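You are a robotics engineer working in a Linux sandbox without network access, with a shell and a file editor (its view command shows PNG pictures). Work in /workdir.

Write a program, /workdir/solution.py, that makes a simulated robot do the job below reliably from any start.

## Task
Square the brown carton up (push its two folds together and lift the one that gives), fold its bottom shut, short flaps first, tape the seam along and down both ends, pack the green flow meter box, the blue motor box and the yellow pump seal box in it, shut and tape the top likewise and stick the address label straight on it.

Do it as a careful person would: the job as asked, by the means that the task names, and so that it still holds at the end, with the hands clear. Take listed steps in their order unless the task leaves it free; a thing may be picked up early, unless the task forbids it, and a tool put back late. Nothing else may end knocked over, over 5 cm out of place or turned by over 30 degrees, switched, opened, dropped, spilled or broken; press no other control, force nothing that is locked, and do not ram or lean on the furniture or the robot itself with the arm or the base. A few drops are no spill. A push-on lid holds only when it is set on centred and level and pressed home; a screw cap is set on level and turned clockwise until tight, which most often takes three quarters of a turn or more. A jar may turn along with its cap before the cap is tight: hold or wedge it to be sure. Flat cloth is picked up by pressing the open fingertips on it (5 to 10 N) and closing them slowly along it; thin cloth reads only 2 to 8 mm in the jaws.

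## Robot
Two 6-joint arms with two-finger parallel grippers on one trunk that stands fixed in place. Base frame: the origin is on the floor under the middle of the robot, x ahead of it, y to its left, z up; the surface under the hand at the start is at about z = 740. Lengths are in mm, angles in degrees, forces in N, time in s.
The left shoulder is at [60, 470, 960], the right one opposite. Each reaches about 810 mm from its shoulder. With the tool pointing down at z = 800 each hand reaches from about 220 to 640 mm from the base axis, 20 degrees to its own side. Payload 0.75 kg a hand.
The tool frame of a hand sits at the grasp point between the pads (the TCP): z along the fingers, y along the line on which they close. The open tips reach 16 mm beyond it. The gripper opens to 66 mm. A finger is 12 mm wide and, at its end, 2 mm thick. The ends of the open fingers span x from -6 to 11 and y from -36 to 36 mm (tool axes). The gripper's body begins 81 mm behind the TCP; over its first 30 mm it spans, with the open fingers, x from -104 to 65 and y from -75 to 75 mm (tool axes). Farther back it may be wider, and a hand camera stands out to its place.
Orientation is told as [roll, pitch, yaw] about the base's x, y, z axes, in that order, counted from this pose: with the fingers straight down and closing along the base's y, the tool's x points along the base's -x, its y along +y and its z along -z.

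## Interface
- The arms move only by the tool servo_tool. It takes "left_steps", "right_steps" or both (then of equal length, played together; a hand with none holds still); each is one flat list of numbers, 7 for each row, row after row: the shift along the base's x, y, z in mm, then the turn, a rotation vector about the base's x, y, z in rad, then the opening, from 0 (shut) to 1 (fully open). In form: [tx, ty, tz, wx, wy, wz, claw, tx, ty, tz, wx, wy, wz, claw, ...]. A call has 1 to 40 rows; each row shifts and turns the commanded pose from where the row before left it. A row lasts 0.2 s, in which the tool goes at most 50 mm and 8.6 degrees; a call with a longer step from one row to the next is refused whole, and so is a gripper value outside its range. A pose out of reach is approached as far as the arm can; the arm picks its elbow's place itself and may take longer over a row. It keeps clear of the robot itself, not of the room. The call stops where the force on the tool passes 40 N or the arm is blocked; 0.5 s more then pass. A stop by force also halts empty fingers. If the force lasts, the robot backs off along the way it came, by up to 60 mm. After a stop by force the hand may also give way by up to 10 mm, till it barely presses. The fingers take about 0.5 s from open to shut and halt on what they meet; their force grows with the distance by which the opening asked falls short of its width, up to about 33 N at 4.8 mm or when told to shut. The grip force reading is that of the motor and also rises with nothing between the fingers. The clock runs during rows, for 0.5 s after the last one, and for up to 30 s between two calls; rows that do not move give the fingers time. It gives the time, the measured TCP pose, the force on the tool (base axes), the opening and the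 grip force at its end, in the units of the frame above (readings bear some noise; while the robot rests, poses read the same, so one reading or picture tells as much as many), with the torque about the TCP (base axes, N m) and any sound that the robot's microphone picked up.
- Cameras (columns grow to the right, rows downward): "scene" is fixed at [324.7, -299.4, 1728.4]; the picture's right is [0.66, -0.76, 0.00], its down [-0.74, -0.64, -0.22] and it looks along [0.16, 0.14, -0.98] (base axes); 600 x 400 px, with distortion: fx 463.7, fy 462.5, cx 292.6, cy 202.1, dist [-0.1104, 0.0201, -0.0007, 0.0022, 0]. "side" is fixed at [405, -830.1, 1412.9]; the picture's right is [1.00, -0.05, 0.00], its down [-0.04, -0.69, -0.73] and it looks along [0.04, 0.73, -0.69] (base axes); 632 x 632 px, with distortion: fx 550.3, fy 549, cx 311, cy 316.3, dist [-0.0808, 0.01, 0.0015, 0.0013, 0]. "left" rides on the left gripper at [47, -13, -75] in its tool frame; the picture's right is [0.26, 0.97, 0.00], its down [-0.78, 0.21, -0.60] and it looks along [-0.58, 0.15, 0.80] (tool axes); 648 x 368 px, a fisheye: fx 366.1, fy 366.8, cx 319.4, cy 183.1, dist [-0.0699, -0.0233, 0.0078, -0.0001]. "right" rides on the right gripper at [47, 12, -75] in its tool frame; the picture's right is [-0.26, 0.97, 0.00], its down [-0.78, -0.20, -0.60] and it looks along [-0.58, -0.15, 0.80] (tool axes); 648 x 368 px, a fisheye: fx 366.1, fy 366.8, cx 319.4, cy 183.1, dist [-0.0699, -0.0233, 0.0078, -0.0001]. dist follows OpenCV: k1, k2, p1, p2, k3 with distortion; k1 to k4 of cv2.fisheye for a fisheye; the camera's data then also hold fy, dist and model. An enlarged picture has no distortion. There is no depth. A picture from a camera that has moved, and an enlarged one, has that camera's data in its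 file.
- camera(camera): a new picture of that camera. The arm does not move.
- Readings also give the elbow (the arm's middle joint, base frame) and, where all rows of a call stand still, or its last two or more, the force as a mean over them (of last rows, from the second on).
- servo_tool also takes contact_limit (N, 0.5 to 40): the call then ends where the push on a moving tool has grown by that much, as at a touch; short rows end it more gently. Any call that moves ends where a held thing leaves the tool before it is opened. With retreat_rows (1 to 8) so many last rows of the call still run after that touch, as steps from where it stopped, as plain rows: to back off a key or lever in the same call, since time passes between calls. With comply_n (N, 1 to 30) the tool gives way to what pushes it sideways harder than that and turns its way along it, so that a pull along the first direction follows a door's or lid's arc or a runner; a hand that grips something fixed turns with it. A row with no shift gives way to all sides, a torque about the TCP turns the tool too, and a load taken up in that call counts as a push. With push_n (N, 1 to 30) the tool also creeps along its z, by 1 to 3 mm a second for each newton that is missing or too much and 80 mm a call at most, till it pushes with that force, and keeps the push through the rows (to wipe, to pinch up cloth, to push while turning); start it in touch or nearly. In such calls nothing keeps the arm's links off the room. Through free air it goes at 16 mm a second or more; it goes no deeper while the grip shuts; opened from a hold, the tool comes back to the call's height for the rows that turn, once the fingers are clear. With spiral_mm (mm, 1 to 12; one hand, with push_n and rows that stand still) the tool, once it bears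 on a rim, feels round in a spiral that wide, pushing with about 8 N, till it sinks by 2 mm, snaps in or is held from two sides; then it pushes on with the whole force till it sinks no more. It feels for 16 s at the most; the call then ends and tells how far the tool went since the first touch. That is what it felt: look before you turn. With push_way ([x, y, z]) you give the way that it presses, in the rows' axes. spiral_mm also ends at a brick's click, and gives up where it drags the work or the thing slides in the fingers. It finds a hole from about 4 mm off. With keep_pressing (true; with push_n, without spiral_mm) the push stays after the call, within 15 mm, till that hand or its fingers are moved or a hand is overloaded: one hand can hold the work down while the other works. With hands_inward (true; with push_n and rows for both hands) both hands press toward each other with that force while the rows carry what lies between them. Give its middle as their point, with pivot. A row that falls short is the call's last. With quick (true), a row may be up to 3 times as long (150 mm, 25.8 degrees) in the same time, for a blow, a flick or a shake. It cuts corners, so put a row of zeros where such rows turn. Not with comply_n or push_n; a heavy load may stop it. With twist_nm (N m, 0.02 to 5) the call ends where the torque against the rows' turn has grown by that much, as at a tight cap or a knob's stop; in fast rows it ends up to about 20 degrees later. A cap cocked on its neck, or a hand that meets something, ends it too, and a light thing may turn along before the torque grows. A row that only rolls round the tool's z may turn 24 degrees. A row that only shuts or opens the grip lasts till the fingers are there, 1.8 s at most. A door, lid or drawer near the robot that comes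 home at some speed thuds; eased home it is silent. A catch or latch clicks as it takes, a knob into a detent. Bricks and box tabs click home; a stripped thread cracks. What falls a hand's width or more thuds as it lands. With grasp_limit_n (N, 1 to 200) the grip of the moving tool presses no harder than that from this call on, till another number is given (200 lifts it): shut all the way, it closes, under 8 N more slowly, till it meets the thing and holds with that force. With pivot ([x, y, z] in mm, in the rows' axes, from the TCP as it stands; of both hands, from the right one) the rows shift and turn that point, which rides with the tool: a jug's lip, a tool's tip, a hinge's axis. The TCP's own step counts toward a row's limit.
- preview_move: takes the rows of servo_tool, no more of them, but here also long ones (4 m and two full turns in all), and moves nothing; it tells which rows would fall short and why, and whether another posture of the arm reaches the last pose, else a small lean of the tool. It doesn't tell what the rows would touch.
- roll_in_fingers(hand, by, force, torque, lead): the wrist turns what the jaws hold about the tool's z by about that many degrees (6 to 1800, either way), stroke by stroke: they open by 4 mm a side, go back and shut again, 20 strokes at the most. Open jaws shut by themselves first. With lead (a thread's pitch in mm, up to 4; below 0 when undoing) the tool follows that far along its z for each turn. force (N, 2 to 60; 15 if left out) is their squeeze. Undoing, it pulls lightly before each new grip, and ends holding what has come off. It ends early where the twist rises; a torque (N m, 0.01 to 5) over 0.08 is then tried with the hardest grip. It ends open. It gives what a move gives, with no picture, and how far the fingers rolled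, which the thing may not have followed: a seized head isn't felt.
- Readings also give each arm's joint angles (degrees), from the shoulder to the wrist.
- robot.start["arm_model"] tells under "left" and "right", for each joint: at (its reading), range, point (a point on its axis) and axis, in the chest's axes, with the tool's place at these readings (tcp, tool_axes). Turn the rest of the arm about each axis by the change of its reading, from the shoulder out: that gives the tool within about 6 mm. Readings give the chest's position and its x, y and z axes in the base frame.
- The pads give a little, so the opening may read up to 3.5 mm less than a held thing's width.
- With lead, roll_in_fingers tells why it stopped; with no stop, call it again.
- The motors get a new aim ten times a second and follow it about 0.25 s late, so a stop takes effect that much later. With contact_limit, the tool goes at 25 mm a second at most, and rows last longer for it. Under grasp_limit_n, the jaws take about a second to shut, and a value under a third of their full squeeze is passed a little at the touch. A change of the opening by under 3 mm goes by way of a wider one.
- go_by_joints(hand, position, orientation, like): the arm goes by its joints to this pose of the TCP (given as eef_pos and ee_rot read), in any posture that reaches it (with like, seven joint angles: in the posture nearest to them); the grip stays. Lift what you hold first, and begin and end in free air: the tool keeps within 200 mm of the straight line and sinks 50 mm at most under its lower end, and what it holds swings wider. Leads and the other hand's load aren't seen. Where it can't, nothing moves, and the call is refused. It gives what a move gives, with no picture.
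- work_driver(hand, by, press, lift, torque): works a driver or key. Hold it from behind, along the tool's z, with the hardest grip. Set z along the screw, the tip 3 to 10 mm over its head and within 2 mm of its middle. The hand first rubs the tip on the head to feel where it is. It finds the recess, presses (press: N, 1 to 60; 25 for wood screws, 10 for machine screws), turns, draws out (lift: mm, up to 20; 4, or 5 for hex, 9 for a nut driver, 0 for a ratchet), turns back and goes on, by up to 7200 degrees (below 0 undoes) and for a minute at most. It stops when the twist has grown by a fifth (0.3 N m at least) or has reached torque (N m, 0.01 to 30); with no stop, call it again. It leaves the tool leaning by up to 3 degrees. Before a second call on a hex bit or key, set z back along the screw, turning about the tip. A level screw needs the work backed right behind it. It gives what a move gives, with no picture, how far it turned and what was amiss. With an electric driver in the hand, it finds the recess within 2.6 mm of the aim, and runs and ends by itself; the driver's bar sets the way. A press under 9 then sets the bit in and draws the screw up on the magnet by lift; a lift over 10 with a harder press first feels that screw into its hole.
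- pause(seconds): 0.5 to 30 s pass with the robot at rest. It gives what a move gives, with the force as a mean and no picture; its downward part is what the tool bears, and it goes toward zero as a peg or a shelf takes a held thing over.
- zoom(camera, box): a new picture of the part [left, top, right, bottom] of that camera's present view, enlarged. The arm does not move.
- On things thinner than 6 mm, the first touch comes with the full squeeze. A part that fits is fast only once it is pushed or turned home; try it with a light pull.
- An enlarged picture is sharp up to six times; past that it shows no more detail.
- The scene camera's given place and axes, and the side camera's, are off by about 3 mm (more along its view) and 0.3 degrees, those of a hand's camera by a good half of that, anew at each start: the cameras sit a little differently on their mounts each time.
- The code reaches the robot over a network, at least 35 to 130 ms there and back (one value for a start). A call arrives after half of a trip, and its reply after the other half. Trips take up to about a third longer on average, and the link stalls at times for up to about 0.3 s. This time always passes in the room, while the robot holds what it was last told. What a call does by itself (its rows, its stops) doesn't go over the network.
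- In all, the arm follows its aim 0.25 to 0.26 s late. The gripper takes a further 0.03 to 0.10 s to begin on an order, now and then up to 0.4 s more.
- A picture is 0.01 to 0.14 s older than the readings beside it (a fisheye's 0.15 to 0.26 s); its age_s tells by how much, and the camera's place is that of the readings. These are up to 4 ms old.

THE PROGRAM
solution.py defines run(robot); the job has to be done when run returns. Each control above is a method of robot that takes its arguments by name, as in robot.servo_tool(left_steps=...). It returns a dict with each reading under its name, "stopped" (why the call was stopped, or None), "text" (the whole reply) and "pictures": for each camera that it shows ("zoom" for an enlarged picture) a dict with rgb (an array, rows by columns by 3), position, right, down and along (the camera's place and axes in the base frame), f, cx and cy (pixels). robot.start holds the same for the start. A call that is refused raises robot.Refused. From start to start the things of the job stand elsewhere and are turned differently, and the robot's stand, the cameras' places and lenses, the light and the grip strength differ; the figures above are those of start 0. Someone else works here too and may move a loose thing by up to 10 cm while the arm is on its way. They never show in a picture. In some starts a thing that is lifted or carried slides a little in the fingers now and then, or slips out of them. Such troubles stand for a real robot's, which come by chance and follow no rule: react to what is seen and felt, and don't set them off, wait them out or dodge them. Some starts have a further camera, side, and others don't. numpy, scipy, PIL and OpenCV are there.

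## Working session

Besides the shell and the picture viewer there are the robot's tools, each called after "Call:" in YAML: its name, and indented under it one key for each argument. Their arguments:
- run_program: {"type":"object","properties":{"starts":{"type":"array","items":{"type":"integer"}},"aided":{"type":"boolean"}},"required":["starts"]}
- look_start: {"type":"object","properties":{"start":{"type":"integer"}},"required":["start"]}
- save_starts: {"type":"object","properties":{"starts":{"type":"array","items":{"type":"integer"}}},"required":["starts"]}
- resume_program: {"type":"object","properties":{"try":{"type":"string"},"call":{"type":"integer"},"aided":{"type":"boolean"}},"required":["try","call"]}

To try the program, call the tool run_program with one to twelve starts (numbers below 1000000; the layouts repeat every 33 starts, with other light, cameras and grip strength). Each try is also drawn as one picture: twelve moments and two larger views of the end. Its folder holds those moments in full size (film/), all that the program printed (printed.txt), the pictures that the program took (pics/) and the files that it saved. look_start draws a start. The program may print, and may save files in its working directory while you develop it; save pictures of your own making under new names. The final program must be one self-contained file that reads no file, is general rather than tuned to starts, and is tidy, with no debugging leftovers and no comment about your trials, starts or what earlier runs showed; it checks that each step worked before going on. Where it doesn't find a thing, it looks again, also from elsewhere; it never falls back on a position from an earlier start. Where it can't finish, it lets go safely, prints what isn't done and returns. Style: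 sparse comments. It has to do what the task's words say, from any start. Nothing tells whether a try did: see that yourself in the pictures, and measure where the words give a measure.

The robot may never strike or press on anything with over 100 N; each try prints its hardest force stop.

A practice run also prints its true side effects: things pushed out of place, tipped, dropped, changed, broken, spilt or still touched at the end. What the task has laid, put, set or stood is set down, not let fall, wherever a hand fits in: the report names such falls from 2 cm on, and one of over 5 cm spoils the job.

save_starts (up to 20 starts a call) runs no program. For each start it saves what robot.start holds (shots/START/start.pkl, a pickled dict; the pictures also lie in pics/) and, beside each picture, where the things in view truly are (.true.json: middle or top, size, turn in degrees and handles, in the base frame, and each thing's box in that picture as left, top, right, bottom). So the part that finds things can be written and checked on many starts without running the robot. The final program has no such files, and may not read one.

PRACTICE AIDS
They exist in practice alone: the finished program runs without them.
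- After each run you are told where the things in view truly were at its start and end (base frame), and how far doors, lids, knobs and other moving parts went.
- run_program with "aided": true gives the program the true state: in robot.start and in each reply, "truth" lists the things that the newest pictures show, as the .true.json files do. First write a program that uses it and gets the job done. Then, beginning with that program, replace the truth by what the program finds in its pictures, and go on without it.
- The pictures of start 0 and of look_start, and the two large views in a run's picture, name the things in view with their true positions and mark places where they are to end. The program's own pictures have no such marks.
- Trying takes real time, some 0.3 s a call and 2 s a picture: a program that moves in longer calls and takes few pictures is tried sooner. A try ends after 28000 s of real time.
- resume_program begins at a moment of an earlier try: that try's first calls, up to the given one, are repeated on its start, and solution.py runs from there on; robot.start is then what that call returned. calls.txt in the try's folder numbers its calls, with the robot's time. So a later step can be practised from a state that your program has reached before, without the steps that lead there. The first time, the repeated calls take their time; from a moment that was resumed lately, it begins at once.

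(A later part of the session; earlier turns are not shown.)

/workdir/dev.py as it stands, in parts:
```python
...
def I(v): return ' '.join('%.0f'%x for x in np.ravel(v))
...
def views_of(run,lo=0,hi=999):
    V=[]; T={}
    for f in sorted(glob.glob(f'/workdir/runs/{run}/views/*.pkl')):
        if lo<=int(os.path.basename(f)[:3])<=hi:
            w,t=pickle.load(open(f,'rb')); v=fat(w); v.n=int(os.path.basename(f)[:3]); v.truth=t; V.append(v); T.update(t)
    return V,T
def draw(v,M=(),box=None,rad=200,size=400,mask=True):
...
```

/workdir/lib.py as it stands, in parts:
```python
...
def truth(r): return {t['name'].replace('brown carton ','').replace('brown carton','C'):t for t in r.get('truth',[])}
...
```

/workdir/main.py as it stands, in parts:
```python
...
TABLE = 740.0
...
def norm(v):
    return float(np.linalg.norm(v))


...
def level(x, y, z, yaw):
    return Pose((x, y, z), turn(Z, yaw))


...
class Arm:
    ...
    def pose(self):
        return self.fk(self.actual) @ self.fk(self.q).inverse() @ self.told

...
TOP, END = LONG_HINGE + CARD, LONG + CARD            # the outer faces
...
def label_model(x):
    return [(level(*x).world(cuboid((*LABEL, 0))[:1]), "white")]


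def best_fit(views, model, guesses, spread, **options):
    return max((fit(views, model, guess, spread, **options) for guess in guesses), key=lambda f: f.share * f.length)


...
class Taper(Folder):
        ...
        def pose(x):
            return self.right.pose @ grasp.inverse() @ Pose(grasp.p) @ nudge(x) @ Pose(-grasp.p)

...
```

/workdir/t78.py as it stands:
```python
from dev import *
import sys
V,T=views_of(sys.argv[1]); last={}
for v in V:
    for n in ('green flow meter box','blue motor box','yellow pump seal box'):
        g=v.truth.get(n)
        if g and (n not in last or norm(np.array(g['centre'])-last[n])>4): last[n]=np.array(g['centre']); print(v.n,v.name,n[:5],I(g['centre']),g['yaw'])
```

```bash
cd /workdir; cat src/i_tape.py
```

```text
# ---------------------------------------------------------------- the tape

DOWN = 54.0                                             # how far the tape runs down the ends
GUN_GRASP = Pose((-40, -17, -5), down(0, 47, 180))      # the handle's tail bears against the hand
GUN_HOLD = Pose(GUN_GRASP.p, turn(Y, -4) @ GUN_GRASP.R)
GUN_PARTS = {"roll": Block(Pose(ROLL), (106, 106, 58)), "handle": Block(Pose(HANDLE), (128, 28, 30)),
             "nose": Block(Pose((118, -34, 0)), (72, 60, 58))}


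class Taper(Folder):
    def lay_gun(self, pose, lie=FLAT_GUN):
        self.gun, self.lie = pose, lie
        self.things.update({name: Block(pose @ lie.pose @ part.pose, part.size) for name, part in GUN_PARTS.items()})

    def hold_gun(self, grasp):
        self.held[self.right] = "gun", Block(grasp.inverse(), NONE)
        points = np.vstack([part.points() for part in GUN_PARTS.values()])
        self.right.take_up(grasp.local(points), 3.5, grasp.local(ROLLER))

    def gun_grasp(self, gun):
        """At the handle, twisted a little where the hand lacks room; the jaws then turn the gun."""
        blocks = self.obstacles(*GUN_PARTS)[2:] + [PLATFORM]
        for twist in (0, 4, -4, 8, -8, 12, -12, 16, -16):
            pose = gun @ Pose(GUN_GRASP.p, turn(Z, twist) @ GUN_GRASP.R)
            way = [self.right.ik(pose + Z * up) for up in (0, 45, 90)]
            reached = all(q is not None and self.right.slack(q) > 4 and q[3] * way[0][3] > 0 for q in way)
            if reached and clearance(pose.world(self.right.cloud(JAW)), blocks) > 2:
                return pose
        return None

    def handy_place(self, home):
        """Where near its home the gun can be taken."""
        shifts = sorted(itertools.product(range(-45, 46, 15), range(-45, 46, 15), [0]), key=norm)
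        for shift, yaw in itertools.product(shifts, (np.clip(home.yaw, -10, 15), 5)):
            place = level(*home.p + shift, yaw)
            if all(self.gun_grasp(place + off) for off in (NONE, X * 8, -X * 8, Y * 8, -Y * 8)):
                return place
        raise Trouble("the right hand does not reach the tape gun")

    def find_gun(self):
        try:
            self.lay_gun(self.search(lambda views: find_gun(self.masked(views)), self.gun.p, "the tape gun"))
        except Trouble:
            self.lay_gun(*self.search(lambda views: find_fallen_gun(self.masked(views)), self.gun.p, "the tape gun"))

    def handle_way(self, poses):
        """The hand's poses on the lying gun's handle, as far along these poses of the gun as it has room."""
        arm, blocks = self.right, self.obstacles(*GUN_PARTS) + [TABLE_TOP]

        def followed(grasp):
            way = []
            for pose in (pose @ grasp for pose in poses):
                if min(self.fits(arm, pose @ Pose(-Z * back), blocks) for back in (0, 60)) <= 3:
                    break
                if way and np.abs(arm.ik(pose) - arm.ik(way[-1])).max() > 70:
                    break
                way.append(pose)
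            return way

        holds = [(x, tilt) for x in (-60, -100) for tilt in (5, 25, -15, -30)] + [(-100, -45)]
        return max((followed(Pose(self.lie.pose(x, HANDLE[1], 0) + Z * 2, turn(X, aslant) @ down(0, tilt, roll)))
                    for aslant in (0, 14, -14, 28, -28) for x, tilt in holds for roll in (0, 180)), key=len)

    def lead_gun(self, poses):
        arm, way = self.right, self.handle_way(poses)
        if len(way) < 2:
            raise Trouble("the right hand does not reach the tape gun")
        self.send(arm, Aim(way[0] @ Pose(-Z * 60), JAW))
        self.fly(arm, Aim(way[0] @ Pose(-Z * 40)), within=3)
        self.go(arm, Aim(way[0]), speed=70)
        try:
            if self.grip(arm, 0) > 15:
                self.go(arm, [Aim(pose + Z * 2) for pose in way], speed=80)
        finally:
            self.grip(arm, JAW)
        self.fly(arm, [Aim(arm.goal @ Pose(-Z * 60)), Aim(arm.lean(arm.goal @ Pose(-Z * 60) + Z * 30))])
        self.lay_gun(poses[len(way) - 1], self.lie)

    def slide_gun(self, place):
        self.lead_gun([self.gun.toward(place, t) for t in np.linspace(0, 1, 7)])

    def tip_gun(self):
        """Tips the fallen gun over one edge, or slides it to where the hand has room for that."""
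        edge = Pose((0, self.lie.edge, -29))

        def tipping(place):
            return [place @ edge @ Pose(NONE, turn(X, a)) @ edge.inverse() for a in np.linspace(0, self.lie.tip, 7)]

        places = [self.gun] + [level(455, y, TABLE + 29, 0) for y in (-470, -540, -400)]
        place = max(places, key=lambda p: len(self.handle_way(tipping(p))))
        if place is self.gun:
            self.lead_gun(tipping(place))
        else:
            self.slide_gun(place)

    def take_gun(self):
        arm = self.right
        for _ in range(5):
            self.rest(arm)
            self.find_gun()
            was, pose = self.gun, self.gun_grasp(self.gun)
            if pose:
                self.send(arm, Aim(pose + Z * 90, JAW))
                views = self.masked(self.look(arm))
                now = find_gun(views[-1:], was) or find_gun(views, was)
                if now is None or norm(now.p - was.p) > 25:
                    continue
                self.lay_gun(now)
                pose = self.gun_grasp(now)
            self.gun_home = self.gun_home or self.gun
            if pose is None:
                self.slide_gun(self.handy_place(self.gun_home))
                continue
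            self.send(arm, Aim(pose + Z * 50), *GUN_PARTS)
            self.fly(arm, Aim(pose + Z * 40), within=2.5)
            self.go(arm, Aim(pose), speed=70)
            if 17 < self.grip(arm, 0) < 27:
                self.hold_gun(GUN_HOLD)
                self.gun_taken = pose
                for name in GUN_PARTS:
                    del self.things[name]
                self.fly(arm, [Aim(pose + Z * 8), Aim(pose + Z * 16), Aim(pose + Z * 90)], speed=80)
                return
            self.grip(arm, JAW)
            self.fly(arm, Aim(pose + Z * 90))
        raise Trouble("the right hand does not get hold of the tape gun")

    def swing_gun(self):
        """Turns the lifted gun toward the seam's heading with its nose low over the table, where there is room."""
        arm, grasp = self.right, self.held[self.right][1].pose.inverse()
        start = arm.goal @ grasp.inverse()
        swing = (SEAM - 90 - start.yaw) % 360 - 360 * (arm.joints[3] + arm.joints[5] < 0)
        x, y, _ = start.p
        way = [arm.ik(level(np.interp(t, (0, 0.5 if x > 470 else 1), (x, 470)), y + (-450 - y) * t,
                            TABLE + 124 + 0.8 * dip, start.yaw + swing * t) @ Pose(NONE, turn(Y, dip)) @ grasp)
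               for t, dip in ((0.04, 6), (0.1, 14), (0.22, 28), (0.4, 38), (0.6, 38), (0.8, 38), (1, 38))]
        blocks = self.obstacles() + [TABLE_TOP]
        need = min(12, clearance(arm.goal.world(arm.cloud()), blocks) - 6)
        if all(q is not None for q in way) and self.room(arm, [arm.joints] + way, blocks) > need:
            self.sweep({arm: way}, speed=170)

    def see_gun(self):
        """Finds from the left hand's picture how the gun sits in the right. False if it does not show there."""
        grasp = self.held[self.right][1].pose.inverse()

        def pose(x):
            return self.right.pose @ grasp.inverse() @ Pose(grasp.p) @ nudge(x) @ Pose(-grasp.p)

        found = fit([self.view("left")], lambda x: gun_model(pose(x)), np.zeros(6), (7, 1, 3, 1.2, 6, 0.6),
                    (40, 28, 18, 12, 7, 4, 4))
        if found.share > 0.35 and found.length > 120:
            self.hold_gun(pose(found.x).inverse() @ self.right.pose)
            return True
        return False

    def feel_gun(self):
        """With the roller on the carton, the hand's height tells how the gun sits in it."""
        gun = self.right.pose @ self.held[self.right][1].pose
        high = gun(*ROLLER)[2] - self.carton(0, 0, TOP + WHEEL)[2]
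        self.hold_gun((gun - Z * np.clip(high, -12, 12)).inverse() @ self.right.pose)

    def regrip_gun(self):
        """Stands the gun on its roller beyond the far end, and runs the fingers down its handle."""
        arm, place = self.right, (END + WHEEL + 35, TABLE + WHEEL - TOP - self.carton.p[2], 12)
        self.hold_gun(GUN_HOLD)
        self.go(arm, self.roller(*place, 0, 2), speed=25, contact_limit=14)
        self.grip(arm, 28)
        self.go(arm, self.roller(*place, 0, 3), speed=50)
        if not 17 < self.grip(arm, 0) < 27:
            raise Slipped("the tape gun slipped out of the fingers")
        self.fly(arm, self.roller(place[0], 20, 11))

    def put_gun(self):
        arm, pose = self.right, self.gun_taken
        self.send(arm, Aim(pose + Z * 60), speed=170)
        self.fly(arm, Aim(pose + Z * 25), within=3)
        self.go(arm, Aim(pose + Z * 14), speed=40)
        self.go(arm, Aim(pose, None, -Z * 2), speed=20, contact_limit=14)
        self.release(arm, JAW)
        self.lay_gun(self.gun)
        self.fly(arm, Aim(pose + Z * 90), speed=100)

    def roller(self, u, w, lean, push=0, press=0, aside=0):
        """The roller's axis over the seam, w above the top, the handle leaning toward the near end."""
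        box = self.carton
        R = box.R @ turn(Y, -lean) @ np.column_stack([-Z, X, -Y])
        gun = Pose(box(u, aside, TOP + w) - R @ ROLLER, R)
        return Aim(gun @ self.held[self.right][1].pose.inverse(), None, box.u * push - Z * press)

    def roll(self, way, push, press=0, aside=0):
        """Presses the roller on at the first (u, w, lean) and rolls on."""
        self.go(self.right, [self.roller(*place, push, press, aside) for place in way], speed=25)

    def unrolled(self):
        """How often the tape has been heard to unroll since this was last asked, counted anew after each snap."""
        heard, self.heard = self.heard, ""
        return [piece.count("rip") for piece in heard.split("snap")]

    def start_strip(self):
        """Rolls the tape up the far end, while the left hand holds the long flaps down."""
        left, right, roller, far, box = self.left, self.right, self.roller, END + WHEEL, self.carton
        self.send(right, roller(far + 35, 30, 13), speed=170)
        self.approach(left=over_seam(box, 75, JAW, aside=15))
        self.see_gun()
        self.glide(over_seam(box, 55, JAW), roller(far + 30, 20, 11), within=3)
        self.go(left, [over_seam(box, 40), over_seam(box, 15, JAW, 6), over_seam(box, 0, 50, 11)], speed=60)
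        for tries in range(4):
            self.see_gun()
            self.fly(right, [roller(far + 28, -DOWN, 10), roller(far + 16, -DOWN, 10)], within=2.5)
            self.unrolled()
            self.roll([(far, -DOWN, 10), (far, -3, 10)], -min(4.7 + 0.6 * (tries + len(self.strips)), 6), aside=-2)
            if self.unrolled()[-1]:
                return
            self.fly(right, [Aim(right.goal + box.u * 20), roller(far + 30, 20, 11)], within=3)
            if not self.see_gun():
                self.regrip_gun()
        raise Trouble("the tape does not stick")

    def lay_strip(self):
        """One strip from the far end over the seam to the near end. False if it did not stick all along."""
        left, right, roller, far, box = self.left, self.right, self.roller, END + WHEEL, self.carton
        self.start_strip()
        self.go(right, [roller(far, 10, 11, -3), roller(far - 4, 22, 12, -1), roller(END - 8, 22, 13, -0.5)], speed=30)
        self.roll([(END - 12, WHEEL, 14)], -1, 6.5, aside=2)
        self.feel_gun()
        self.roll([(END - 12, WHEEL, 14), (45, WHEEL, 15)], -1, 7, aside=2)
        self.fly(left, [over_seam(box, 25), over_seam(box, 40, aside=110), beside_seam(box, 30, aside=40),
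                        beside_seam(box, 15)])
        self.go(left, beside_seam(box, force=12), speed=60)
        self.roll([(35, WHEEL, 17), (-92, WHEEL, 40)], -1.5, 7, aside=3)
        self.go(right, [roller(-END - 4, WHEEL, 42, -2, 3), roller(-far - 8, 6, 46, -2, 1), roller(-far - 14, -8, 51, -1, 1),
                        roller(-far - 8, -19, 54, 0, 1)], speed=35)
        stuck = min(self.unrolled()) >= 7
        self.roll([(-far, -21, 55), (-far, 2 - DOWN, 55)], 4.6, 1, aside=4)
        stuck &= self.unrolled()[0] > 0 and right.pose.p[2] - right.goal.p[2] < 15
        for out in range(25, 170, 20):
            self.go(right, roller(-far - out, min(-46 + out * 0.6, 20), 45), speed=50)
            if self.heard.rfind("snap") > self.heard.rfind("rip"):
                break
        self.glide([beside_seam(box, 25), beside_seam(box, 60, aside=100)], [roller(-far - 70, 40, 40), roller(-far - 30, 90, 30)])
        self.stand(box, (90, 90, 90, 90))
        return stuck

    def taped(self, box, glare=True):
        """Whether both sides of the seam are redder than the card, or glare, from end to end."""
        strip, card = (box.world(grid(np.arange(-100, 101, 4), (-v, v), TOP)) for v in (7, 55))
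        shown = np.zeros(strip.shape[:2])
        for view in self.look():
            if np.isfinite(view.of(view.light, card)).any():
                red, light = (view.of(image, strip) - np.nanmedian(view.of(image, card))
                              for image in (view.redness, np.log(view.light)))
                shown = np.fmax(shown, red / 0.2 + np.maximum(light, 0) / 0.3 * glare)
        return (shown < 0.45).sum(0).max() <= 4

    def turn_over(self):
        for _ in range(4):
            self.rest()
            self.see_carton()
            x, y, yaw = *self.carton.p[:2], self.carton.yaw
            bottom_up = level(x, y, TABLE + LONG_HINGE + FLAP, yaw)
            if self.rolled and not self.taped(bottom_up, glare=not self.upright):
                self.stand(level(x, y, TABLE + TOP, yaw), (0, 0, 0, 0))
                return
            self.stand(bottom_up, (90, 90, 90, 90))
            self.settle()
            self.roll_over()
        raise Trouble("the carton does not turn over")

    def tape(self):
        for _ in range(5):
            if self.gun_home:
                self.return_gun()
            self.settle()
            if sum(self.strips) > 1 or (any(self.strips) or len(self.strips) > 2) and self.taped(self.carton):
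                self.strips = []
                return
            if len(self.strips) < 4:
                self.take_gun()
                self.swing_gun()
                self.strips.append(self.lay_strip())
        raise Trouble("the tape does not hold the flaps")

    def return_gun(self):
        for _ in range(8):
            if self.right in self.held:
                self.rest(self.left)
                self.put_gun()
            self.rest()
            self.find_gun()
            if self.lie.tip:
                self.tip_gun()
            elif norm(self.gun.p - self.gun_home.p) > 22 or abs(wrap(self.gun.yaw - self.gun_home.yaw)) > 12:
                self.slide_gun(self.gun_home)
            else:
                self.gun_home = None
                return
        raise Trouble("the tape gun does not get back to its place")
```

```bash
cd /workdir; ./py - <<'E'
from dev import *
V,T=views_of('096_start297'); last=None
for v in V:
    g=v.truth.get('red tape gun')
    if g and (last is None or norm(np.array(g['centre'])-last)>3): last=np.array(g['centre']); print(v.n,v.name,I(g['centre']),g['yaw'])
E
echo; ./py t78.py 096_start309; grep -n -B14 -A10 "TROUBLE" runs/096_start309/log.txt | cut -c1-210; echo; grep -n -B22 -A3 "TROUBLE" runs/096_start277/log.txt | cut -c1-190 | head -90
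```

```text
2 scene 476 -626 769 37.0
284 scene 546 -224 1108 -11.0
290 left 542 -229 1093 -32.0
318 scene 483 -623 769 37.0
580 scene 540 -237 1031 -29.0
586 left 541 -236 1015 -32.0
613 scene 487 -621 769 37.0

2 scene green 399 323 759 -173.0
2 scene blue  318 185 760 26.0
2 scene yello 613 98 754 -163.0
70 scene blue  474 180 760 -13.0
82 scene yello 556 101 754 -166.0
102 scene yello 538 334 754 39.0
351 scene green 392 267 759 -175.0
376 scene green 328 149 759 46.0
392 scene green 454 -125 766 -30.0
410 scene blue  329 151 760 -45.0
427 scene blue  388 -75 767 55.0
443 scene yello 328 148 754 -134.0
461 scene yello 397 -192 761 144.0
233-#331 521s splay:1799 L 430 -85 923 e 3 2 5 r1 w0 f7 | R 372 -174 923 e 1 -0 2 r0 w0 f5 | c 396 -132 792 y-33 t90 bb=90 fb=90 lb=90 lw=90 
234-#332 522s splay:1799 L 430 -85 923 e 2 1 3 r1 w0 f10 | c 397 -132 792 y-33 t90 bb=90 fb=90 lw=90 rb=90 
235-#333 523s splay:1799 L 430 -85 923 e -0 -0 2 r0 w0 f14 | c 398 -132 793 y-33 t90 bb=90 fb=90 lw=90 rb=90 
236-#334 524s splay:1801 L 436 -75 923 e -1 -1 1 r0 w0 f18 F 1 1 0 | R 366 -184 923 e -1 -0 2 r1 w0 f12 F -1 -1 0 | c 398 -132 794 y-33 t89 bb=90 bt=-4 fb=90 ft=-7 lw=90 rb=90 
237-#335 525s splay:1801 L 445 -61 921 e 4 7 -6 r1 w0 f14 F 2 3 -2 | R 357 -199 921 e -2 -2 -1 r0 w0 f13 F -2 -3 -2 | c 396 -132 792 y-33 t90 bb=90 bt=-15 fb=90 ft=-29 lw=90 rb=90 
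238-#336 526s splay:1801 L 457 -43 914 e 5 8 -14 r2 w0 f15 F 2 3 -3 | R 346 -217 913 e -3 -3 -1 r1 w0 f12 F -2 -3 -3 | c 397 -132 792 y-33 t90 bb=90 bt=-32 fb=90 ft=-49 lw=90 rb=90 
239-#337 527s splay:1801 L 466 -27 901 e -1 4 -12 r1 w0 f14 F 2 3 -3 | R 336 -232 900 e -2 -0 2 r1 w0 f12 F -2 -3 -3 | c 396 -132 792 y-33 t90 bb=90 bt=-46 fb=90 ft=-61 lw=90 rb=90 
240-#338 528s splay:1801 L 470 -21 892 e -4 -1 -7 r1 w0 f9 F 1 2 -3 | R 332 -239 891 e -1 1 3 r1 w0 f9 F -1 -2 -3 | c 396 -132 792 y-33 t90 bb=90 bt=-55 fb=90 ft=-64 lw=90 rb=90 
241-#339 530s splay:1802 L 446 -60 978 e -1 3 -13 r1 w0 f6 | R 356 -199 978 e -1 -1 1 r1 w0 f6 | c 396 -133 792 y-33 t90 bb=90 bt=-25 fb=90 ft=-31 lw=90 rb=90 
242-#340 535s settle:1685 L 318 590 1044 e -3 -1 2 r1 w0 f9 | R 318 -590 1044 e -1 1 1 r0 w0 f6 | C 440 -64 792 y-33 bt=-25 
243-  fit finder 0.81 2287 399 -130 -32 -0 -31 0 -24 2 0.4s | C 440 -64 792 y-33 bt=-25
244-#345 543s pick:1163 L 478 337 841 e 2 -1 2 r0 w66 f13 | C 440 -64 792 y-33 bt=-25 fb=90 ft=-31 lw=90 
245-#349 546s pick:1168 L 403 326 806 e -2 0 -1 r1 w66 f4 | C 440 -64 792 y-33 bt=-25 fb=90 ft=-31 lb=90 lw=90 
246-#350 547s pick:1169 L 403 326 776 e -0 1 23 r1 w66 f3 | C 440 -64 792 y-33 bt=-25 fb=90 ft=-31 lb=90 lw=90 STOP stopped in row 3 (left hand): the force on the tool passed its limit at 40 N (the readings are
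247:TROUBLE Trouble('the arm stopped in row 3 (left hand): the force on the tool passed its limit at 40 N (the readings are from after the stop)') pack_all:2289 pack:1278 carry:1211 pick:1169
248-#353 550s recover:2303 L 414 329 921 e 4 -1 6 r2 w66 f5 | C 440 -64 792 y-33 bt=-25 ft=-31 lw=90 
249-#354 556s recover:2307 L 318 590 1044 e -1 -1 -0 r0 w66 f8 | C 440 -64 792 y-33 bt=-25 
250-  fit finder 0.84 2359 399 -130 -32 -0 -31 1 -24 2 0.1s | C 440 -64 792 y-33 bt=-25
251-#359 564s pick:1163 L 472 276 841 e -0 -2 1 r0 w66 f7 | C 440 -64 792 y-33 bt=-25 fb=90 ft=-31 lb=90 lw=90 rb=90 
252-#363 567s pick:1168 L 396 269 806 e -1 2 -0 r0 w66 f3 | C 440 -64 792 y-33 bb=90 bt=-25 fb=90 ft=-31 lb=90 lw=90 rb=90 
253-#364 568s pick:1168 L 396 269 806 e 2 -1 -0 r1 w66 f10 | C 440 -64 792 y-33 bb=90 bt=-25 fb=90 ft=-31 lb=90 lw=90 rb=90 
254-#365 569s pick:1169 L 396 269 776 e -3 1 -0 r0 w66 f3 | C 440 -64 792 y-33 bb=90 bt=-25 fb=90 ft=-31 lb=90 lw=90 rb=90 
255-#366 570s pick:1170 L 396 269 776 e -4 1 -1 r0 w47 f5 | C 440 -64 792 y-33 bb=90 bt=-25 fb=90 ft=-31 lb=90 lw=90 rb=90 
256-#367 571s pick:1180 L 396 269 811 e -1 1 -2 r0 w47 f8 | C 440 -64 792 y-33 bb=90 bt=-25 fb=90 ft=-31 lb=90 lw=90 rb=90 
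257-#368 579s put:1186 L 329 148 811 e -1 1 -2 r1 w47 f3 | c 396 -133 792 y-33 t90 bb=90 bt=-25 fb=90 ft=-31 lb=90 lw=90 rb=90 

511-#624 1157s start_strip:2027 R 521 -190 981 e 0 0 -2 r0 w22 f16 | c 390 -130 792 y-27 t90 G 139 -4 -55 10 1 est 136 0 -56 10 0 
512-  rips [0, 0]
513-#625 1160s roll:2010 R 506 -184 1032 e -4 1 -2 r5 w23 f13 F -5 2 0 | c 390 -130 792 y-27 t90 G 121 1 -6 11 -2 est 102 -2 -5 6 -0  heard: rip, snap, rip, rip
514-  rips [1, 2]
515-#626 1163s lay_strip:2041 R 480 -169 1056 e -1 1 0 r1 w22 f15 F -0 0 0 | c 390 -130 792 y-27 t90 G 103 5 22 14 -2 est 97 1 22 12 -0  heard: rip
516-#627 1164s roll:2010 R 475 -164 1046 e -0 -0 -1 r2 w22 f9 F -1 0 -6 | c 390 -130 792 y-27 t90 G 99 1 10 14 -0 est 92 2 10 13 0 
517-#628 1167s roll:2010 R 426 -138 1044 e -2 -3 0 r2 w22 f11 F -1 0 -7 | c 390 -130 792 y-27 t90 G 44 -3 10 14 0 est 39 -3 12 14 0  heard: rip, rip
518-#629 1171s lay_strip:2045 L 426 -76 877 e -6 -0 2 r0 w20 f15 | c 390 -130 792 y-27 t90 G 45 -3 10 15 -0 est 39 -3 12 14 0 
519-#630 1172s lay_strip:2047 L 426 -76 862 e 1 3 -1 r1 w20 f19 F 0 0 -12 | C 428 -57 792 y-27 bb=90 bt=90 fb=90 ft=90 lb=90 lt=90 lw=90 rt=90 
520-#632 1182s roll:2010 R 238 -39 1021 e -4 -1 -2 r4 w22 f8 F -1 1 -7 | C 428 -57 792 y-27 bb=90 bt=90 fb=90 ft=90 lb=90 lt=90 lw=90 rt=90  heard: rip
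521-#633 1186s lay_strip:2049 R 172 -8 963 e 0 -1 1 r0 w22 f2 F 0 0 -1 | C 428 -57 792 y-27 bb=90 bt=90 fb=90 ft=90 lb=90 lt=90 lw=90 rt=90 
522-  rips [11]
523-#634 1189s roll:2010 R 179 -7 927 e -0 -3 3 r3 w23 f8 F 4 -2 -1 | C 428 -57 792 y-27 bb=90 bt=90 fb=90 ft=90 lb=90 lt=90 lw=90 rt=90  heard: rip, rip, snap, rip
524-  rips [2, 1]
525-#635 1190s lay_strip:2055 R 177 -10 969 e 1 -1 1 r1 w23 f11 | C 428 -57 792 y-27 bb=90 bt=90 fb=90 ft=90 lb=90 lt=90 lw=90 rt=90 
526-#636 1191s lay_strip:2055 R 159 -1 981 e 1 -2 2 r1 w23 f14 | C 428 -57 792 y-27 bb=90 bt=90 fb=90 ft=90 lb=90 lt=90 lw=90 rt=90 
527-#637 1192s lay_strip:2055 R 141 8 993 e 1 -2 2 r1 w23 f14 | C 428 -57 792 y-27 bb=90 bt=90 fb=90 ft=90 lb=90 lt=90 lw=90 rt=90 
528-#638 1194s lay_strip:2055 R 124 18 1005 e 1 -2 2 r1 w23 f15 | C 428 -57 792 y-27 bb=90 bt=90 fb=90 ft=90 lb=90 lt=90 lw=90 rt=90  heard: snap
529-#639 1196s lay_strip:2058 L 472 13 922 e 5 2 -6 r1 w20 f17 | R 210 -28 1112 e 1 -2 0 r1 w22 f9 | C 428 -57 792 y-27 bb=90 bt=90 fb=90 ft=90 lb=90 lt=90 lw=90 rt=90 
530-  stuck True
531-#640 1201s return_gun:2104 L 318 590 1045 e -3 -2 2 r0 w20 f8 | c 391 -130 792 y-27 t90 G -158 4 86 26 -1 est -147 0 93 31 -0 
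532-#641 1210s put_gun:1993 R 491 -534 824 e 12 13 61 r5 w0 f6 | c 391 -130 792 y-27 t90 bb=90 bt=90 ft=90 rt=90 STOP stopped in row 40 (right hand): the held thing left the tool; the comman
533:TROUBLE Slipped('a thing slipped out of the fingers') tape:2090 return_gun:2105 put_gun:1993 send:862
534-#643 1211s release:1196 R 504 -520 886 e 2 -1 6 r1 w40 f4 | c 391 -130 792 y-27 t90 bb=90 bt=90 ft=90 rt=90 
535-#644 1216s recover:2307 R 318 -590 1045 e 5 -2 15 r2 w40 f6 | C 428 -57 792 y-27 
536-#645 1218s recover:2313 R 318 -590 1045 e 1 -0 -2 r0 w40 f9 | C 428 -57 792 y-27 
--
563-#677 1282s approach:1677 R 413 -186 934 e -1 4 -1 r1 w0 f10 | c 391 -130 792 y-27 t90 LB 400 -104 917 y-117 t39 
564-  fit approach 0.85 1379 397 -134 -27 0 91 89 89 88 0.1s | c 391 -130 792 y-27 t90 LB 400 -104 917 y-117 t39
565-#679 1283s lay_on:2195 L 381 -93 911 e 3 2 1 r0 w0 f12 | c 391 -130 792 y-27 t90 LB 415 -108 880 y-117 t40 
566-#680 1284s lay_on:2195 L 381 -93 911 e -1 -2 -0 r0 w0 f13 | c 391 -130 792 y-27 t90 LB 411 -113 880 y-117 t39 
567-#681 1286s lay_on:2196 L 370 -88 864 e 1 1 -1 r0 w0 f5 | c 390 -129 792 y-27 t90 LB 410 -107 853 y-117 t2 
568-#682 1288s lay_on:2197 R 436 -130 884 e 0 -1 0 r0 w0 f4 | c 390 -129 792 y-27 t90 LB 409 -107 853 y-117 t2 
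569-#683 1289s lay_on:2198 R 436 -130 864 e -0 -2 -1 r1 w0 f11 F 0 0 -5 | c 390 -129 792 y-27 t90 LB 410 -107 853 y-117 t0 
570-#684 1290s lay_on:2199 L 370 -88 867 e -1 3 -6 r1 w10 f13 | c 390 -128 792 y-27 t90 LB 408 -106 850 y-117 t0 
571-#685 1292s release:1196 L 370 -88 867 e -1 3 -5 r1 w10 f13 | c 390 -128 792 y-27 t90 LB 408 -106 850 y-117 t0 
572-#686 1293s lay_on:2201 L 343 -74 870 e 1 3 -5 r1 w10 f14 | c 390 -128 792 y-27 t90 bb=90 bt=90 fb=90 ft=90 lb=90 lt=90 lw=90 rt=90 
573-#687 1294s lay_on:2202 L 308 -56 906 e -1 1 -6 r1 w10 f13 | c 390 -128 792 y-27 t90 bb=90 bt=90 fb=90 ft=90 lb=90 lt=90 lw=90 rt=90 
574-#688 1296s lay_on:2203 R 436 -130 894 e -3 -0 -0 r0 w0 f7 | c 390 -128 792 y-27 t90 bb=90 bt=90 fb=90 ft=90 lb=90 lt=90 lw=90 rt=90 
575-#689 1302s settle:1685 L 318 590 1045 e 1 -1 2 r1 w10 f9 | R 318 -590 1045 e 0 -1 -1 r0 w0 f3 | C 427 -56 792 y-27 
576-  fit finder 0.84 1213 396 -132 -28 -0 91 87 90 90 0.1s | C 427 -56 792 y-27
577-  stuck label None
578-#693 1307s search:902 L 479 239 1001 e -0 3 -4 r1 w66 f4 | C 427 -56 792 y-27 bt=90 fb=90 ft=90 lb=90 lt=90 lw=90 rt=90 
579-#696 1316s search:902 L 472 160 1081 e -0 -0 6 r0 w66 f10 | C 427 -56 792 y-27 bt=90 fb=90 ft=90 lb=90 lt=90 lw=90 rt=90 
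580-#698 1320s search:902 L 304 55 1024 e -1 -1 -3 r0 w66 f11 | c 390 -128 792 y-27 t90 bb=90 bt=90 fb=90 ft=90 lb=90 lt=90 lw=90 rt=90 
581-#700 1328s search:906 L 318 590 1045 e -0 -0 0 r0 w66 f6 | C 427 -56 792 y-27 
582-#702 1332s search:902 R 453 -213 1031 e -0 1 1 r0 w66 f11 | c 390 -128 792 y-27 t90 bb=90 bt=90 fb=90 ft=90 lb=90 lt=90 lw=90 rt=90 
583-#704 1333s search:902 R 455 -212 1034 e 1 -1 0 r0 w66 f12 | c 390 -128 792 y-27 t90 bb=90 bt=90 fb=90 ft=90 lb=90 lt=90 lw=90 rt=90 
584-#706 1337s search:906 R 318 -590 1045 e -3 -1 1 r0 w66 f8 | C 427 -56 792 y-27 
585:TROUBLE Trouble('cannot find the label') stick_label:2232 take_label:2155 find_label:2141 search:912
586-  fit finder 0.86 1202 396 -132 -27 -0 91 88 90 90 0.1s | C 427 -56 792 y-27
587-  stuck label None
588-#712 1342s search:902 L 479 239 1001 e 0 0 -3 r0 w66 f4 | C 427 -56 792 y-27 bt=90 fb=90 ft=90 lb=90 lt=90 lw=90 rt=90 
589-#715 1352s search:902 L 472 160 1081 e 1 0 5 r0 w66 f6 | C 427 -56 792 y-27 bt=90 fb=90 ft=90 lb=90 lt=90 lw=90 rt=90 
590-#717 1355s search:902 L 304 55 1024 e -0 1 -2 r0 w66 f12 | c 390 -128 792 y-27 t90 bb=90 bt=90 fb=90 ft=90 lb=90 lt=90 lw=90 rt=90 
591-#719 1363s search:906 L 318 590 1045 e 0 -1 0 r1 w66 f8 | C 427 -56 792 y-27 
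592-#721 1366s search:902 R 453 -213 1031 e 0 3 -0 r0 w66 f11 | c 390 -128 792 y-27 t90 bb=90 bt=90 fb=90 ft=90 lb=90 lt=90 lw=90 rt=90 
593-#723 1368s search:902 R 455 -212 1034 e 3 -2 -1 r1 w66 f12 | c 390 -128 792 y-27 t90 bb=90 bt=90 fb=90 ft=90 lb=90 lt=90 lw=90 rt=90 
594-#725 1372s search:906 R 318 -590 1045 e -2 2 -1 r1 w66 f9 | C 427 -56 792 y-27 
595:TROUBLE Trouble('cannot find the label') stick_label:2232 take_label:2155 find_label:2141 search:912
596-  fit finder 0.84 1167 396 -133 -27 0 91 88 90 90 0.0s | C 427 -56 792 y-27
597-  stuck label None
598-#731 1377s search:902 L 479 239 1001 e -2 0 -3 r0 w66 f3 | C 427 -56 792 y-27 bt=90 fb=90 ft=90 lb=90 lt=90 lw=90 rt=90 
599-#734 1386s search:902 L 472 160 1081 e 1 0 5 r0 w66 f20 | C 427 -56 792 y-27 bt=90 fb=90 ft=90 lb=90 lt=90 lw=90 rt=90 
600-#736 1390s search:902 L 304 55 1024 e -1 1 -4 r1 w66 f11 | c 390 -128 792 y-27 t90 bb=90 bt=90 fb=90 ft=90 lb=90 lt=90 lw=90 rt=90 
601-#738 1398s search:906 L 318 590 1045 e 0 -0 1 r0 w66 f8 | C 427 -56 792 y-27 
602-#740 1402s search:902 R 453 -213 1031 e 0 -2 1 r1 w66 f12 | c 390 -128 792 y-27 t90 bb=90 bt=90 fb=90 ft=90 lb=90 lt=90 lw=90 rt=90 
603-#742 1404s search:902 R 455 -212 1034 e 1 1 -1 r1 w66 f11 | c 390 -128 792 y-27 t90 bb=90 bt=90 fb=90 ft=90 lb=90 lt=90 lw=90 rt=90 
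604-#744 1408s search:906 R 318 -590 1045 e -2 1 0 r0 w66 f9 | C 427 -56 792 y-27 
605:TROUBLE Trouble('cannot find the label') stick_label:2232 take_label:2155 find_label:2141 search:912
606-  fit finder 0.82 1167 396 -132 -28 -0 91 87 90 90 0.1s | C 427 -56 792 y-27
607-  stuck label None
608-#750 1412s search:902 L 479 239 1001 e -1 -0 -3 r1 w66 f4 | C 427 -56 792 y-27 bt=90 fb=90 ft=90 lb=90 lt=90 lw=90 rt=90 
609-#753 1422s search:902 L 472 160 1081 e -1 1 5 r1 w66 f19 | C 427 -56 792 y-27 bt=90 fb=90 ft=90 lb=90 lt=90 lw=90 rt=90 
610-#755 1426s search:902 L 304 55 1024 e -1 -2 -3 r0 w66 f11 | c 390 -128 792 y-27 t90 bb=90 bt=90 fb=90 ft=90 lb=90 lt=90 lw=90 rt=90 
611-#757 1433s search:906 L 318 590 1045 e 1 2 0 r1 w66 f8 | C 427 -56 792 y-27 
612-#759 1437s search:902 R 453 -213 1031 e 0 1 -1 r0 w66 f11 | c 390 -128 792 y-27 t90 bb=90 bt=90 fb=90 ft=90 lb=90 lt=90 lw=90 rt=90 
613-#761 1439s search:902 R 455 -212 1034 e 1 -2 0 r0 w66 f10 | c 390 -128 792 y-27 t90 bb=90 bt=90 fb=90 ft=90 lb=90 lt=90 lw=90 rt=90 
614-#763 1443s search:906 R 318 -590 1045 e -1 1 1 r1 w66 f9 | C 427 -56 792 y-27 
615:TROUBLE Trouble('cannot find the label') stick_label:2232 take_label:2155 find_label:2141 search:912
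616-  fit finder 0.85 1175 396 -132 -27 0 91 88 90 90 0.1s | C 427 -56 792 y-27
617-  stuck label None
618-#769 1447s search:902 L 479 239 1001 e -1 1 -3 r1 w66 f4 | C 427 -56 792 y-27 bt=90 fb=90 ft=90 lb=90 lt=90 lw=90 rt=90 
619-#772 1457s search:902 L 472 160 1081 e 1 -1 6 r1 w66 f5 | C 427 -56 792 y-27 bt=90 fb=90 ft=90 lb=90 lt=90 lw=90 rt=90 
620-#774 1461s search:902 L 304 55 1024 e 0 1 -4 r0 w66 f11 | c 390 -128 792 y-27 t90 bb=90 bt=90 fb=90 ft=90 lb=90 lt=90 lw=90 rt=90 
621-#776 1468s search:906 L 318 590 1045 e -1 -2 -0 r1 w66 f7 | C 427 -56 792 y-27 
622-#778 1472s search:902 R 453 -213 1031 e -1 -0 -2 r0 w66 f11 | c 390 -128 792 y-27 t90 bb=90 bt=90 fb=90 ft=90 lb=90 lt=90 lw=90 rt=90 
623-#780 1474s search:902 R 455 -212 1034 e 1 -2 2 r1 w66 f11 | c 390 -128 792 y-27 t90 bb=90 bt=90 fb=90 ft=90 lb=90 lt=90 lw=90 rt=90 
624-#782 1478s search:906 R 318 -590 1045 e 1 1 -0 r1 w66 f7 | C 427 -56 792 y-27 
625:TROUBLE Trouble('cannot find the label') stick_label:2232 take_label:2155 find_label:2141 search:912
```

```bash
cd /workdir; cat src/j_label.py
```

```text
# ---------------------------------------------------------------- the label

LABEL_PLACE = Pose((3, 30, TOP))
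PINCH = Pose((15 - LABEL[0] / 2, 0, 0))     # where the fingertips hold the label


def label_pinch(place, hold, out=0, up=0, width=None, tilt=22):
    """Fingers above and below the label's near end; hold gives their turn from its length and which is on top."""
    way = turn(Z, hold[0]) @ place.u
    return tips(place(*PINCH.p) + Z * up - way * out, axes(way * cos(tilt) - Z * sin(tilt), Z * hold[1]), width)


def dab(place, u, v, up=0, force=0, width=0):
    R = down(place.yaw + 90, 22) if width else down(place.yaw + 116, 36)
    return tips(place(u, v, 3 + up), R, width, -Z * force)


class Labeller(Taper):
    def lay_label(self, pose):
        self.label = pose
        self.things["label"] = Block(pose - Z * 10, (LABEL[0] + 10, LABEL[1] + 10, 26))
        self.things["feeder"] = Block(pose @ Pose((33, 0, -37.5)), (120, 122, 75))

    def find_label(self):
        self.lay_label(self.search(lambda views: find_label(self.masked(views)), self.label.p, "the label"))

    def label_hold(self):
        """The way to pinch the label that leaves the hand most room, at the feeder and over the carton."""
        def room(hold):
            taking = [label_pinch(self.label, hold, *at) for at in ((0, 0), (45, 4), (85, 25), (85, 110))]
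            laying = [label_pinch(self.carton @ LABEL_PLACE, hold, 0, up, tilt=30) for up in (8, 90)]
            return min(14, *(self.fits(self.left, aim.pose, self.obstacles("label", "feeder", *also), 26)
                             for aims, also in ((taking, []), (laying, ["carton"])) for aim in aims))

        return max(itertools.product((0, -12, 12, -24, 24, -36, -48, -60, -72), (1, -1)), key=room)

    def take_label(self):
        left = self.left
        self.find_label()
        label, hold = self.label, self.label_hold()
        self.send(left, label_pinch(label, hold, 45, 4, 26))
        self.fly(left, label_pinch(label, hold, 30, 4), within=2)
        self.go(left, label_pinch(label, hold), speed=40)
        self.grip(left, 0)
        del self.things["label"]
        self.held[left] = "label", hold
        self.go(left, [label_pinch(label, hold, 20, 6), label_pinch(label, hold, 85, 25)], speed=40)
        self.fly(left, label_pinch(label, hold, 85, 110))

    def label_in_hand(self, hold):
        """How the label is shifted and turned about the pinch, or None if it has stayed on the feeder."""
        pinch = level(*self.left.tip, heading(self.left.pose.w)) @ Pose(NONE, turn(Y, 30) @ turn(Z, -hold[0]))

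        def model(x):
            pose = pinch @ level(x[0], x[1], 0, x[2]) @ Pose(NONE, spin(vec(x[3], x[4], 0))) @ PINCH.inverse()
            return [(pose.world(cuboid((*LABEL, 0))[:1]), "white")]

        views = self.look()
        for yaws, some in itertools.product(([0], [-30, -15, 15, 30]), each_and_all(views)):
            found = best_fit(some, model, [(0, 0, yaw, 0, 9) for yaw in yaws], (6, 8, 10, 3, 4))
            if found.share > 0.65 and found.length > 140:
                return level(*found.x[:2], 0, found.x[2] * (abs(found.x[2]) > 6))
        return None if find_label(self.masked(views)) else Pose(NONE)

    def lay_on(self, place, hold, shift):
        """Lowers the label's free end on the carton; the right hand pins it while the left lets go."""
        left, right = self.both
        held = place @ PINCH @ shift.inverse() @ PINCH.inverse()
        askew = sin(hold[0])

        def pinch(out, up, width=None):
            return label_pinch(held, hold, out, up + 4 * abs(askew), width, 30 - 15 * abs(askew))

        def pin(*how):
            return dab(place, 25, 22 * askew, *how)

        back = 12 - 7 * abs(askew)
        self.approach(right=dab(place, 30, -60, 70))
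        self.fly(left, pinch(-back, 55), within=2)
        self.go(left, [pinch(-0.8 * back, 42), pinch(-0.25 * back, 22), pinch(0, 8)], speed=35)
        self.fly(right, [pin(50), pin(20)], within=3)
        self.go(right, [pin(), pin(0, 5)], speed=40)
        self.go(left, pinch(0, 11, 10))
        self.release(left, 10)
        self.go(left, pinch(30, 14), speed=30)
        self.fly(left, pinch(70, 50))
        self.fly(right, pin(30))

    def stuck_label(self):
        """The label's pose on the carton, or None."""
        guesses = [(*self.carton(0, v, TOP), self.carton.yaw + yaw) for v in (30, 0) for yaw in (0, -25, 25)]
        for views in each_and_all(self.look()):
            found = best_fit(views, label_model, guesses, (15, 15, 0.5, 10))
            if found.share > 0.6 and found.length > 200:
                return level(*found.x)
        return None

    def smooth(self, place):
        for width, v in ((22, 0), (22, 26), (JAW, 26), (JAW, 0), (JAW, -26), (22, -26)):
            self.fly(self.right, dab(place, 0, v, 18, 0, width))
            self.go(self.right, [dab(place, 0, v, 0, 0, width), dab(place, 0, v, 0, 6, width)], speed=40)
            self.fly(self.right, dab(place, 0, v, 18, 0, width))
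        self.fly(self.right, dab(place, 0, 0, 80, 0, 22))

    def stick_label(self):
        left = self.left
        for _ in range(4):
            if left not in self.held:
                self.settle()
                label = "label" not in self.things and self.stuck_label()
                if label:
                    self.send(self.right, dab(label, 0, 0, 60, 0, 22))
                    self.smooth(label)
                    self.rest()
                    return
                self.take_label()
            hold = self.held[left][1]
            self.send(left, label_pinch(self.carton @ LABEL_PLACE, hold, 0, 90, tilt=30))
            self.see_carton()
            shift = self.label_in_hand(hold)
            if shift:
                self.lay_on(self.carton @ LABEL_PLACE, hold, shift)
            else:
                self.release(left, 26)
        raise Trouble("the label does not get on the carton")
```

```bash
cd /workdir; ls runs/096_start277/pics | sed -n '1,3p;$p'; ls runs/096_start277/pics | grep -E "^69[0-9]" ; for d in runs/*_start*; do [ -d $d/pics ] && (ls $d/pics | grep -q side || echo "no side: $d"); done | head; ls runs | wc -l
```

```text
000_left.json
000_left.png
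000_right.json
819_scene.png
693_scene.json
693_scene.png
694_scene.json
694_scene.png
696_scene.json
696_scene.png
697_scene.json
697_scene.png
699_left.json
699_left.png
264
```

```bash
cd /workdir; ls runs/096_start277/pics | grep png | tail -100 | tr '\n' ' '; cat t71.py; grep -n "def views_of" -A14 dev.py; grep -n "def draw" -A14 dev.py
```

```text
479_left.png 492_scene.png 493_scene.png 495_left.png 498_scene.png 499_right.png 512_scene.png 513_scene.png 515_right.png 518_scene.png 520_scene.png 527_scene.png 529_scene.png 537_scene.png 539_scene.png 554_scene.png 556_scene.png 590_scene.png 592_scene.png 593_scene.png 595_scene.png 596_right.png 605_scene.png 606_left.png 610_left.png 638_scene.png 639_scene.png 640_scene.png 641_scene.png 643_scene.png 644_right.png 653_scene.png 654_left.png 658_left.png 677_scene.png 681_scene.png 683_right.png 693_scene.png 694_scene.png 696_scene.png 697_scene.png 699_left.png 710_scene.png 711_scene.png 713_scene.png 725_scene.png 726_scene.png 727_scene.png 729_left.png 732_left.png 734_left.png 736_scene.png 738_right.png 740_right.png 742_scene.png 743_scene.png 744_scene.png 745_scene.png 746_scene.png 748_left.png 751_left.png 753_left.png 755_scene.png 757_right.png 759_right.png 761_scene.png 762_scene.png 763_scene.png 764_scene.png 765_scene.png 767_left.png 770_left.png 772_left.png 774_scene.png 776_right.png 778_right.png 780_scene.png 781_scene.png 782_scene.png 783_scene.png 784_scene.png 786_left.png 789_left.png 791_left.png 793_scene.png 795_right.png 797_right.png 799_scene.png 800_scene.png 801_scene.png 802_scene.png 803_scene.png 805_left.png 808_left.png 810_left.png 812_scene.png 814_right.png 816_right.png 818_scene.png 819_scene.png from dev import *
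ims=[cv2.resize(cv2.imread(sorted(glob.glob(d+'/film/*'))[-1]),(400,267)) for d in sorted(glob.glob(f'/workdir/runs/{sys.argv[1]}_*'))]
for d,im in zip(sorted(glob.glob(f'/workdir/runs/{sys.argv[1]}_*')),ims): cv2.putText(im,d.split('start')[1],(5,255),0,.7,(0,255,255),2)
ims+=[ims[0]*0]*(-len(ims)%4)
cv2.imwrite('v/s.png',np.vstack([np.hstack(ims[i:i+4]) for i in range(0,len(ims),4)]))
99:def views_of(run,lo=0,hi=999):
100-    V=[]; T={}
101-    for f in sorted(glob.glob(f'/workdir/runs/{run}/views/*.pkl')):
102-        if lo<=int(os.path.basename(f)[:3])<=hi:
103-            w,t=pickle.load(open(f,'rb')); v=fat(w); v.n=int(os.path.basename(f)[:3]); v.truth=t; V.append(v); T.update(t)
104-    return V,T
105-def draw(v,M=(),box=None,rad=200,size=400,mask=True):
106-    im=v.data['rgb'][:,:,::-1].copy(); k=1; o=np.zeros(2)
107-    if mask: im[v.clear<.5]=(im[v.clear<.5]*.6+(70,0,0)).astype(np.uint8)
108-    if box is not None:
109-        c=v.project(np.array([box],float))[0]; r=rad*v.data['f']/norm(np.array(box)-v.pose.p); k=size/(2*r); o=c-r
110-        im=cv2.warpAffine(im,np.array([[k,0,-k*o[0]],[0,k,-k*o[1]]]),(size,size),flags=cv2.INTER_CUBIC)
111-    for Q,_ in M:
112-        for poly in v.project(rims(Q)).reshape(len(Q),-1,2): cv2.polylines(im,[((poly-o)*k*8).astype(np.int32)],True,(255,0,255),1,cv2.LINE_AA,3)
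113-    return im
105:def draw(v,M=(),box=None,rad=200,size=400,mask=True):
106-    im=v.data['rgb'][:,:,::-1].copy(); k=1; o=np.zeros(2)
107-    if mask: im[v.clear<.5]=(im[v.clear<.5]*.6+(70,0,0)).astype(np.uint8)
108-    if box is not None:
109-        c=v.project(np.array([box],float))[0]; r=rad*v.data['f']/norm(np.array(box)-v.pose.p); k=size/(2*r); o=c-r
110-        im=cv2.warpAffine(im,np.array([[k,0,-k*o[0]],[0,k,-k*o[1]]]),(size,size),flags=cv2.INTER_CUBIC)
111-    for Q,_ in M:
112-        for poly in v.project(rims(Q)).reshape(len(Q),-1,2): cv2.polylines(im,[((poly-o)*k*8).astype(np.int32)],True,(255,0,255),1,cv2.LINE_AA,3)
113-    return im
114-from lib import sheet
```

```bash
cd /workdir; ./py - <<'E'
from dev import *
V,T=views_of('096_start277',689,712)
ims=[]
for v in V:
    C=level(396,-132,TABLE+TOP,-28)
    guesses=[(*C(0,w,TOP),C.yaw+yaw) for w in (30,0) for yaw in (0,-25,25)]
    f=best_fit([v],label_model,guesses,(15,15,0.5,10))
    print(v.n,v.name,I(v.pose.p),round(f.share,2),round(f.length),I(f.x))
    ims.append(draw(v,label_model(f.x),(400,-110,845),170,330))
ims=ims[:1]+ims[3:10]
ims+=[ims[0]*0]*(-len(ims)%4)
cv2.imwrite('v/s.png',np.vstack([np.hstack(ims[i:i+4]) for i in range(0,len(ims),4)]))
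E
```

```text
690 scene 205 -1236 1274 0.86 125 410 -117 848 -29
691 scene 205 -1236 1274 0.95 138 410 -117 848 -29
692 scene 205 -1236 1274 0.84 119 411 -115 848 -28
694 left 429 273 1063 1.0 143 414 -103 848 -25
697 left 430 145 1164 0.0 0 410 -106 848 -28
699 left 227 29 1063 1.0 205 409 -104 848 -27
701 scene 205 -1236 1274 0.91 135 411 -114 848 -28
703 right 431 -287 1070 1.0 176 414 -105 848 -27
705 right 434 -289 1070 0.0 0 410 -106 848 -28
707 scene 205 -1236 1274 0.88 94 412 -115 848 -29
708 scene 205 -1236 1274 0.88 94 412 -114 848 -29
709 scene 205 -1236 1274 0.88 94 412 -114 848 -29
710 scene 205 -1236 1274 0.88 94 412 -114 848 -29
711 scene 205 -1236 1274 0.88 94 412 -114 848 -29
```

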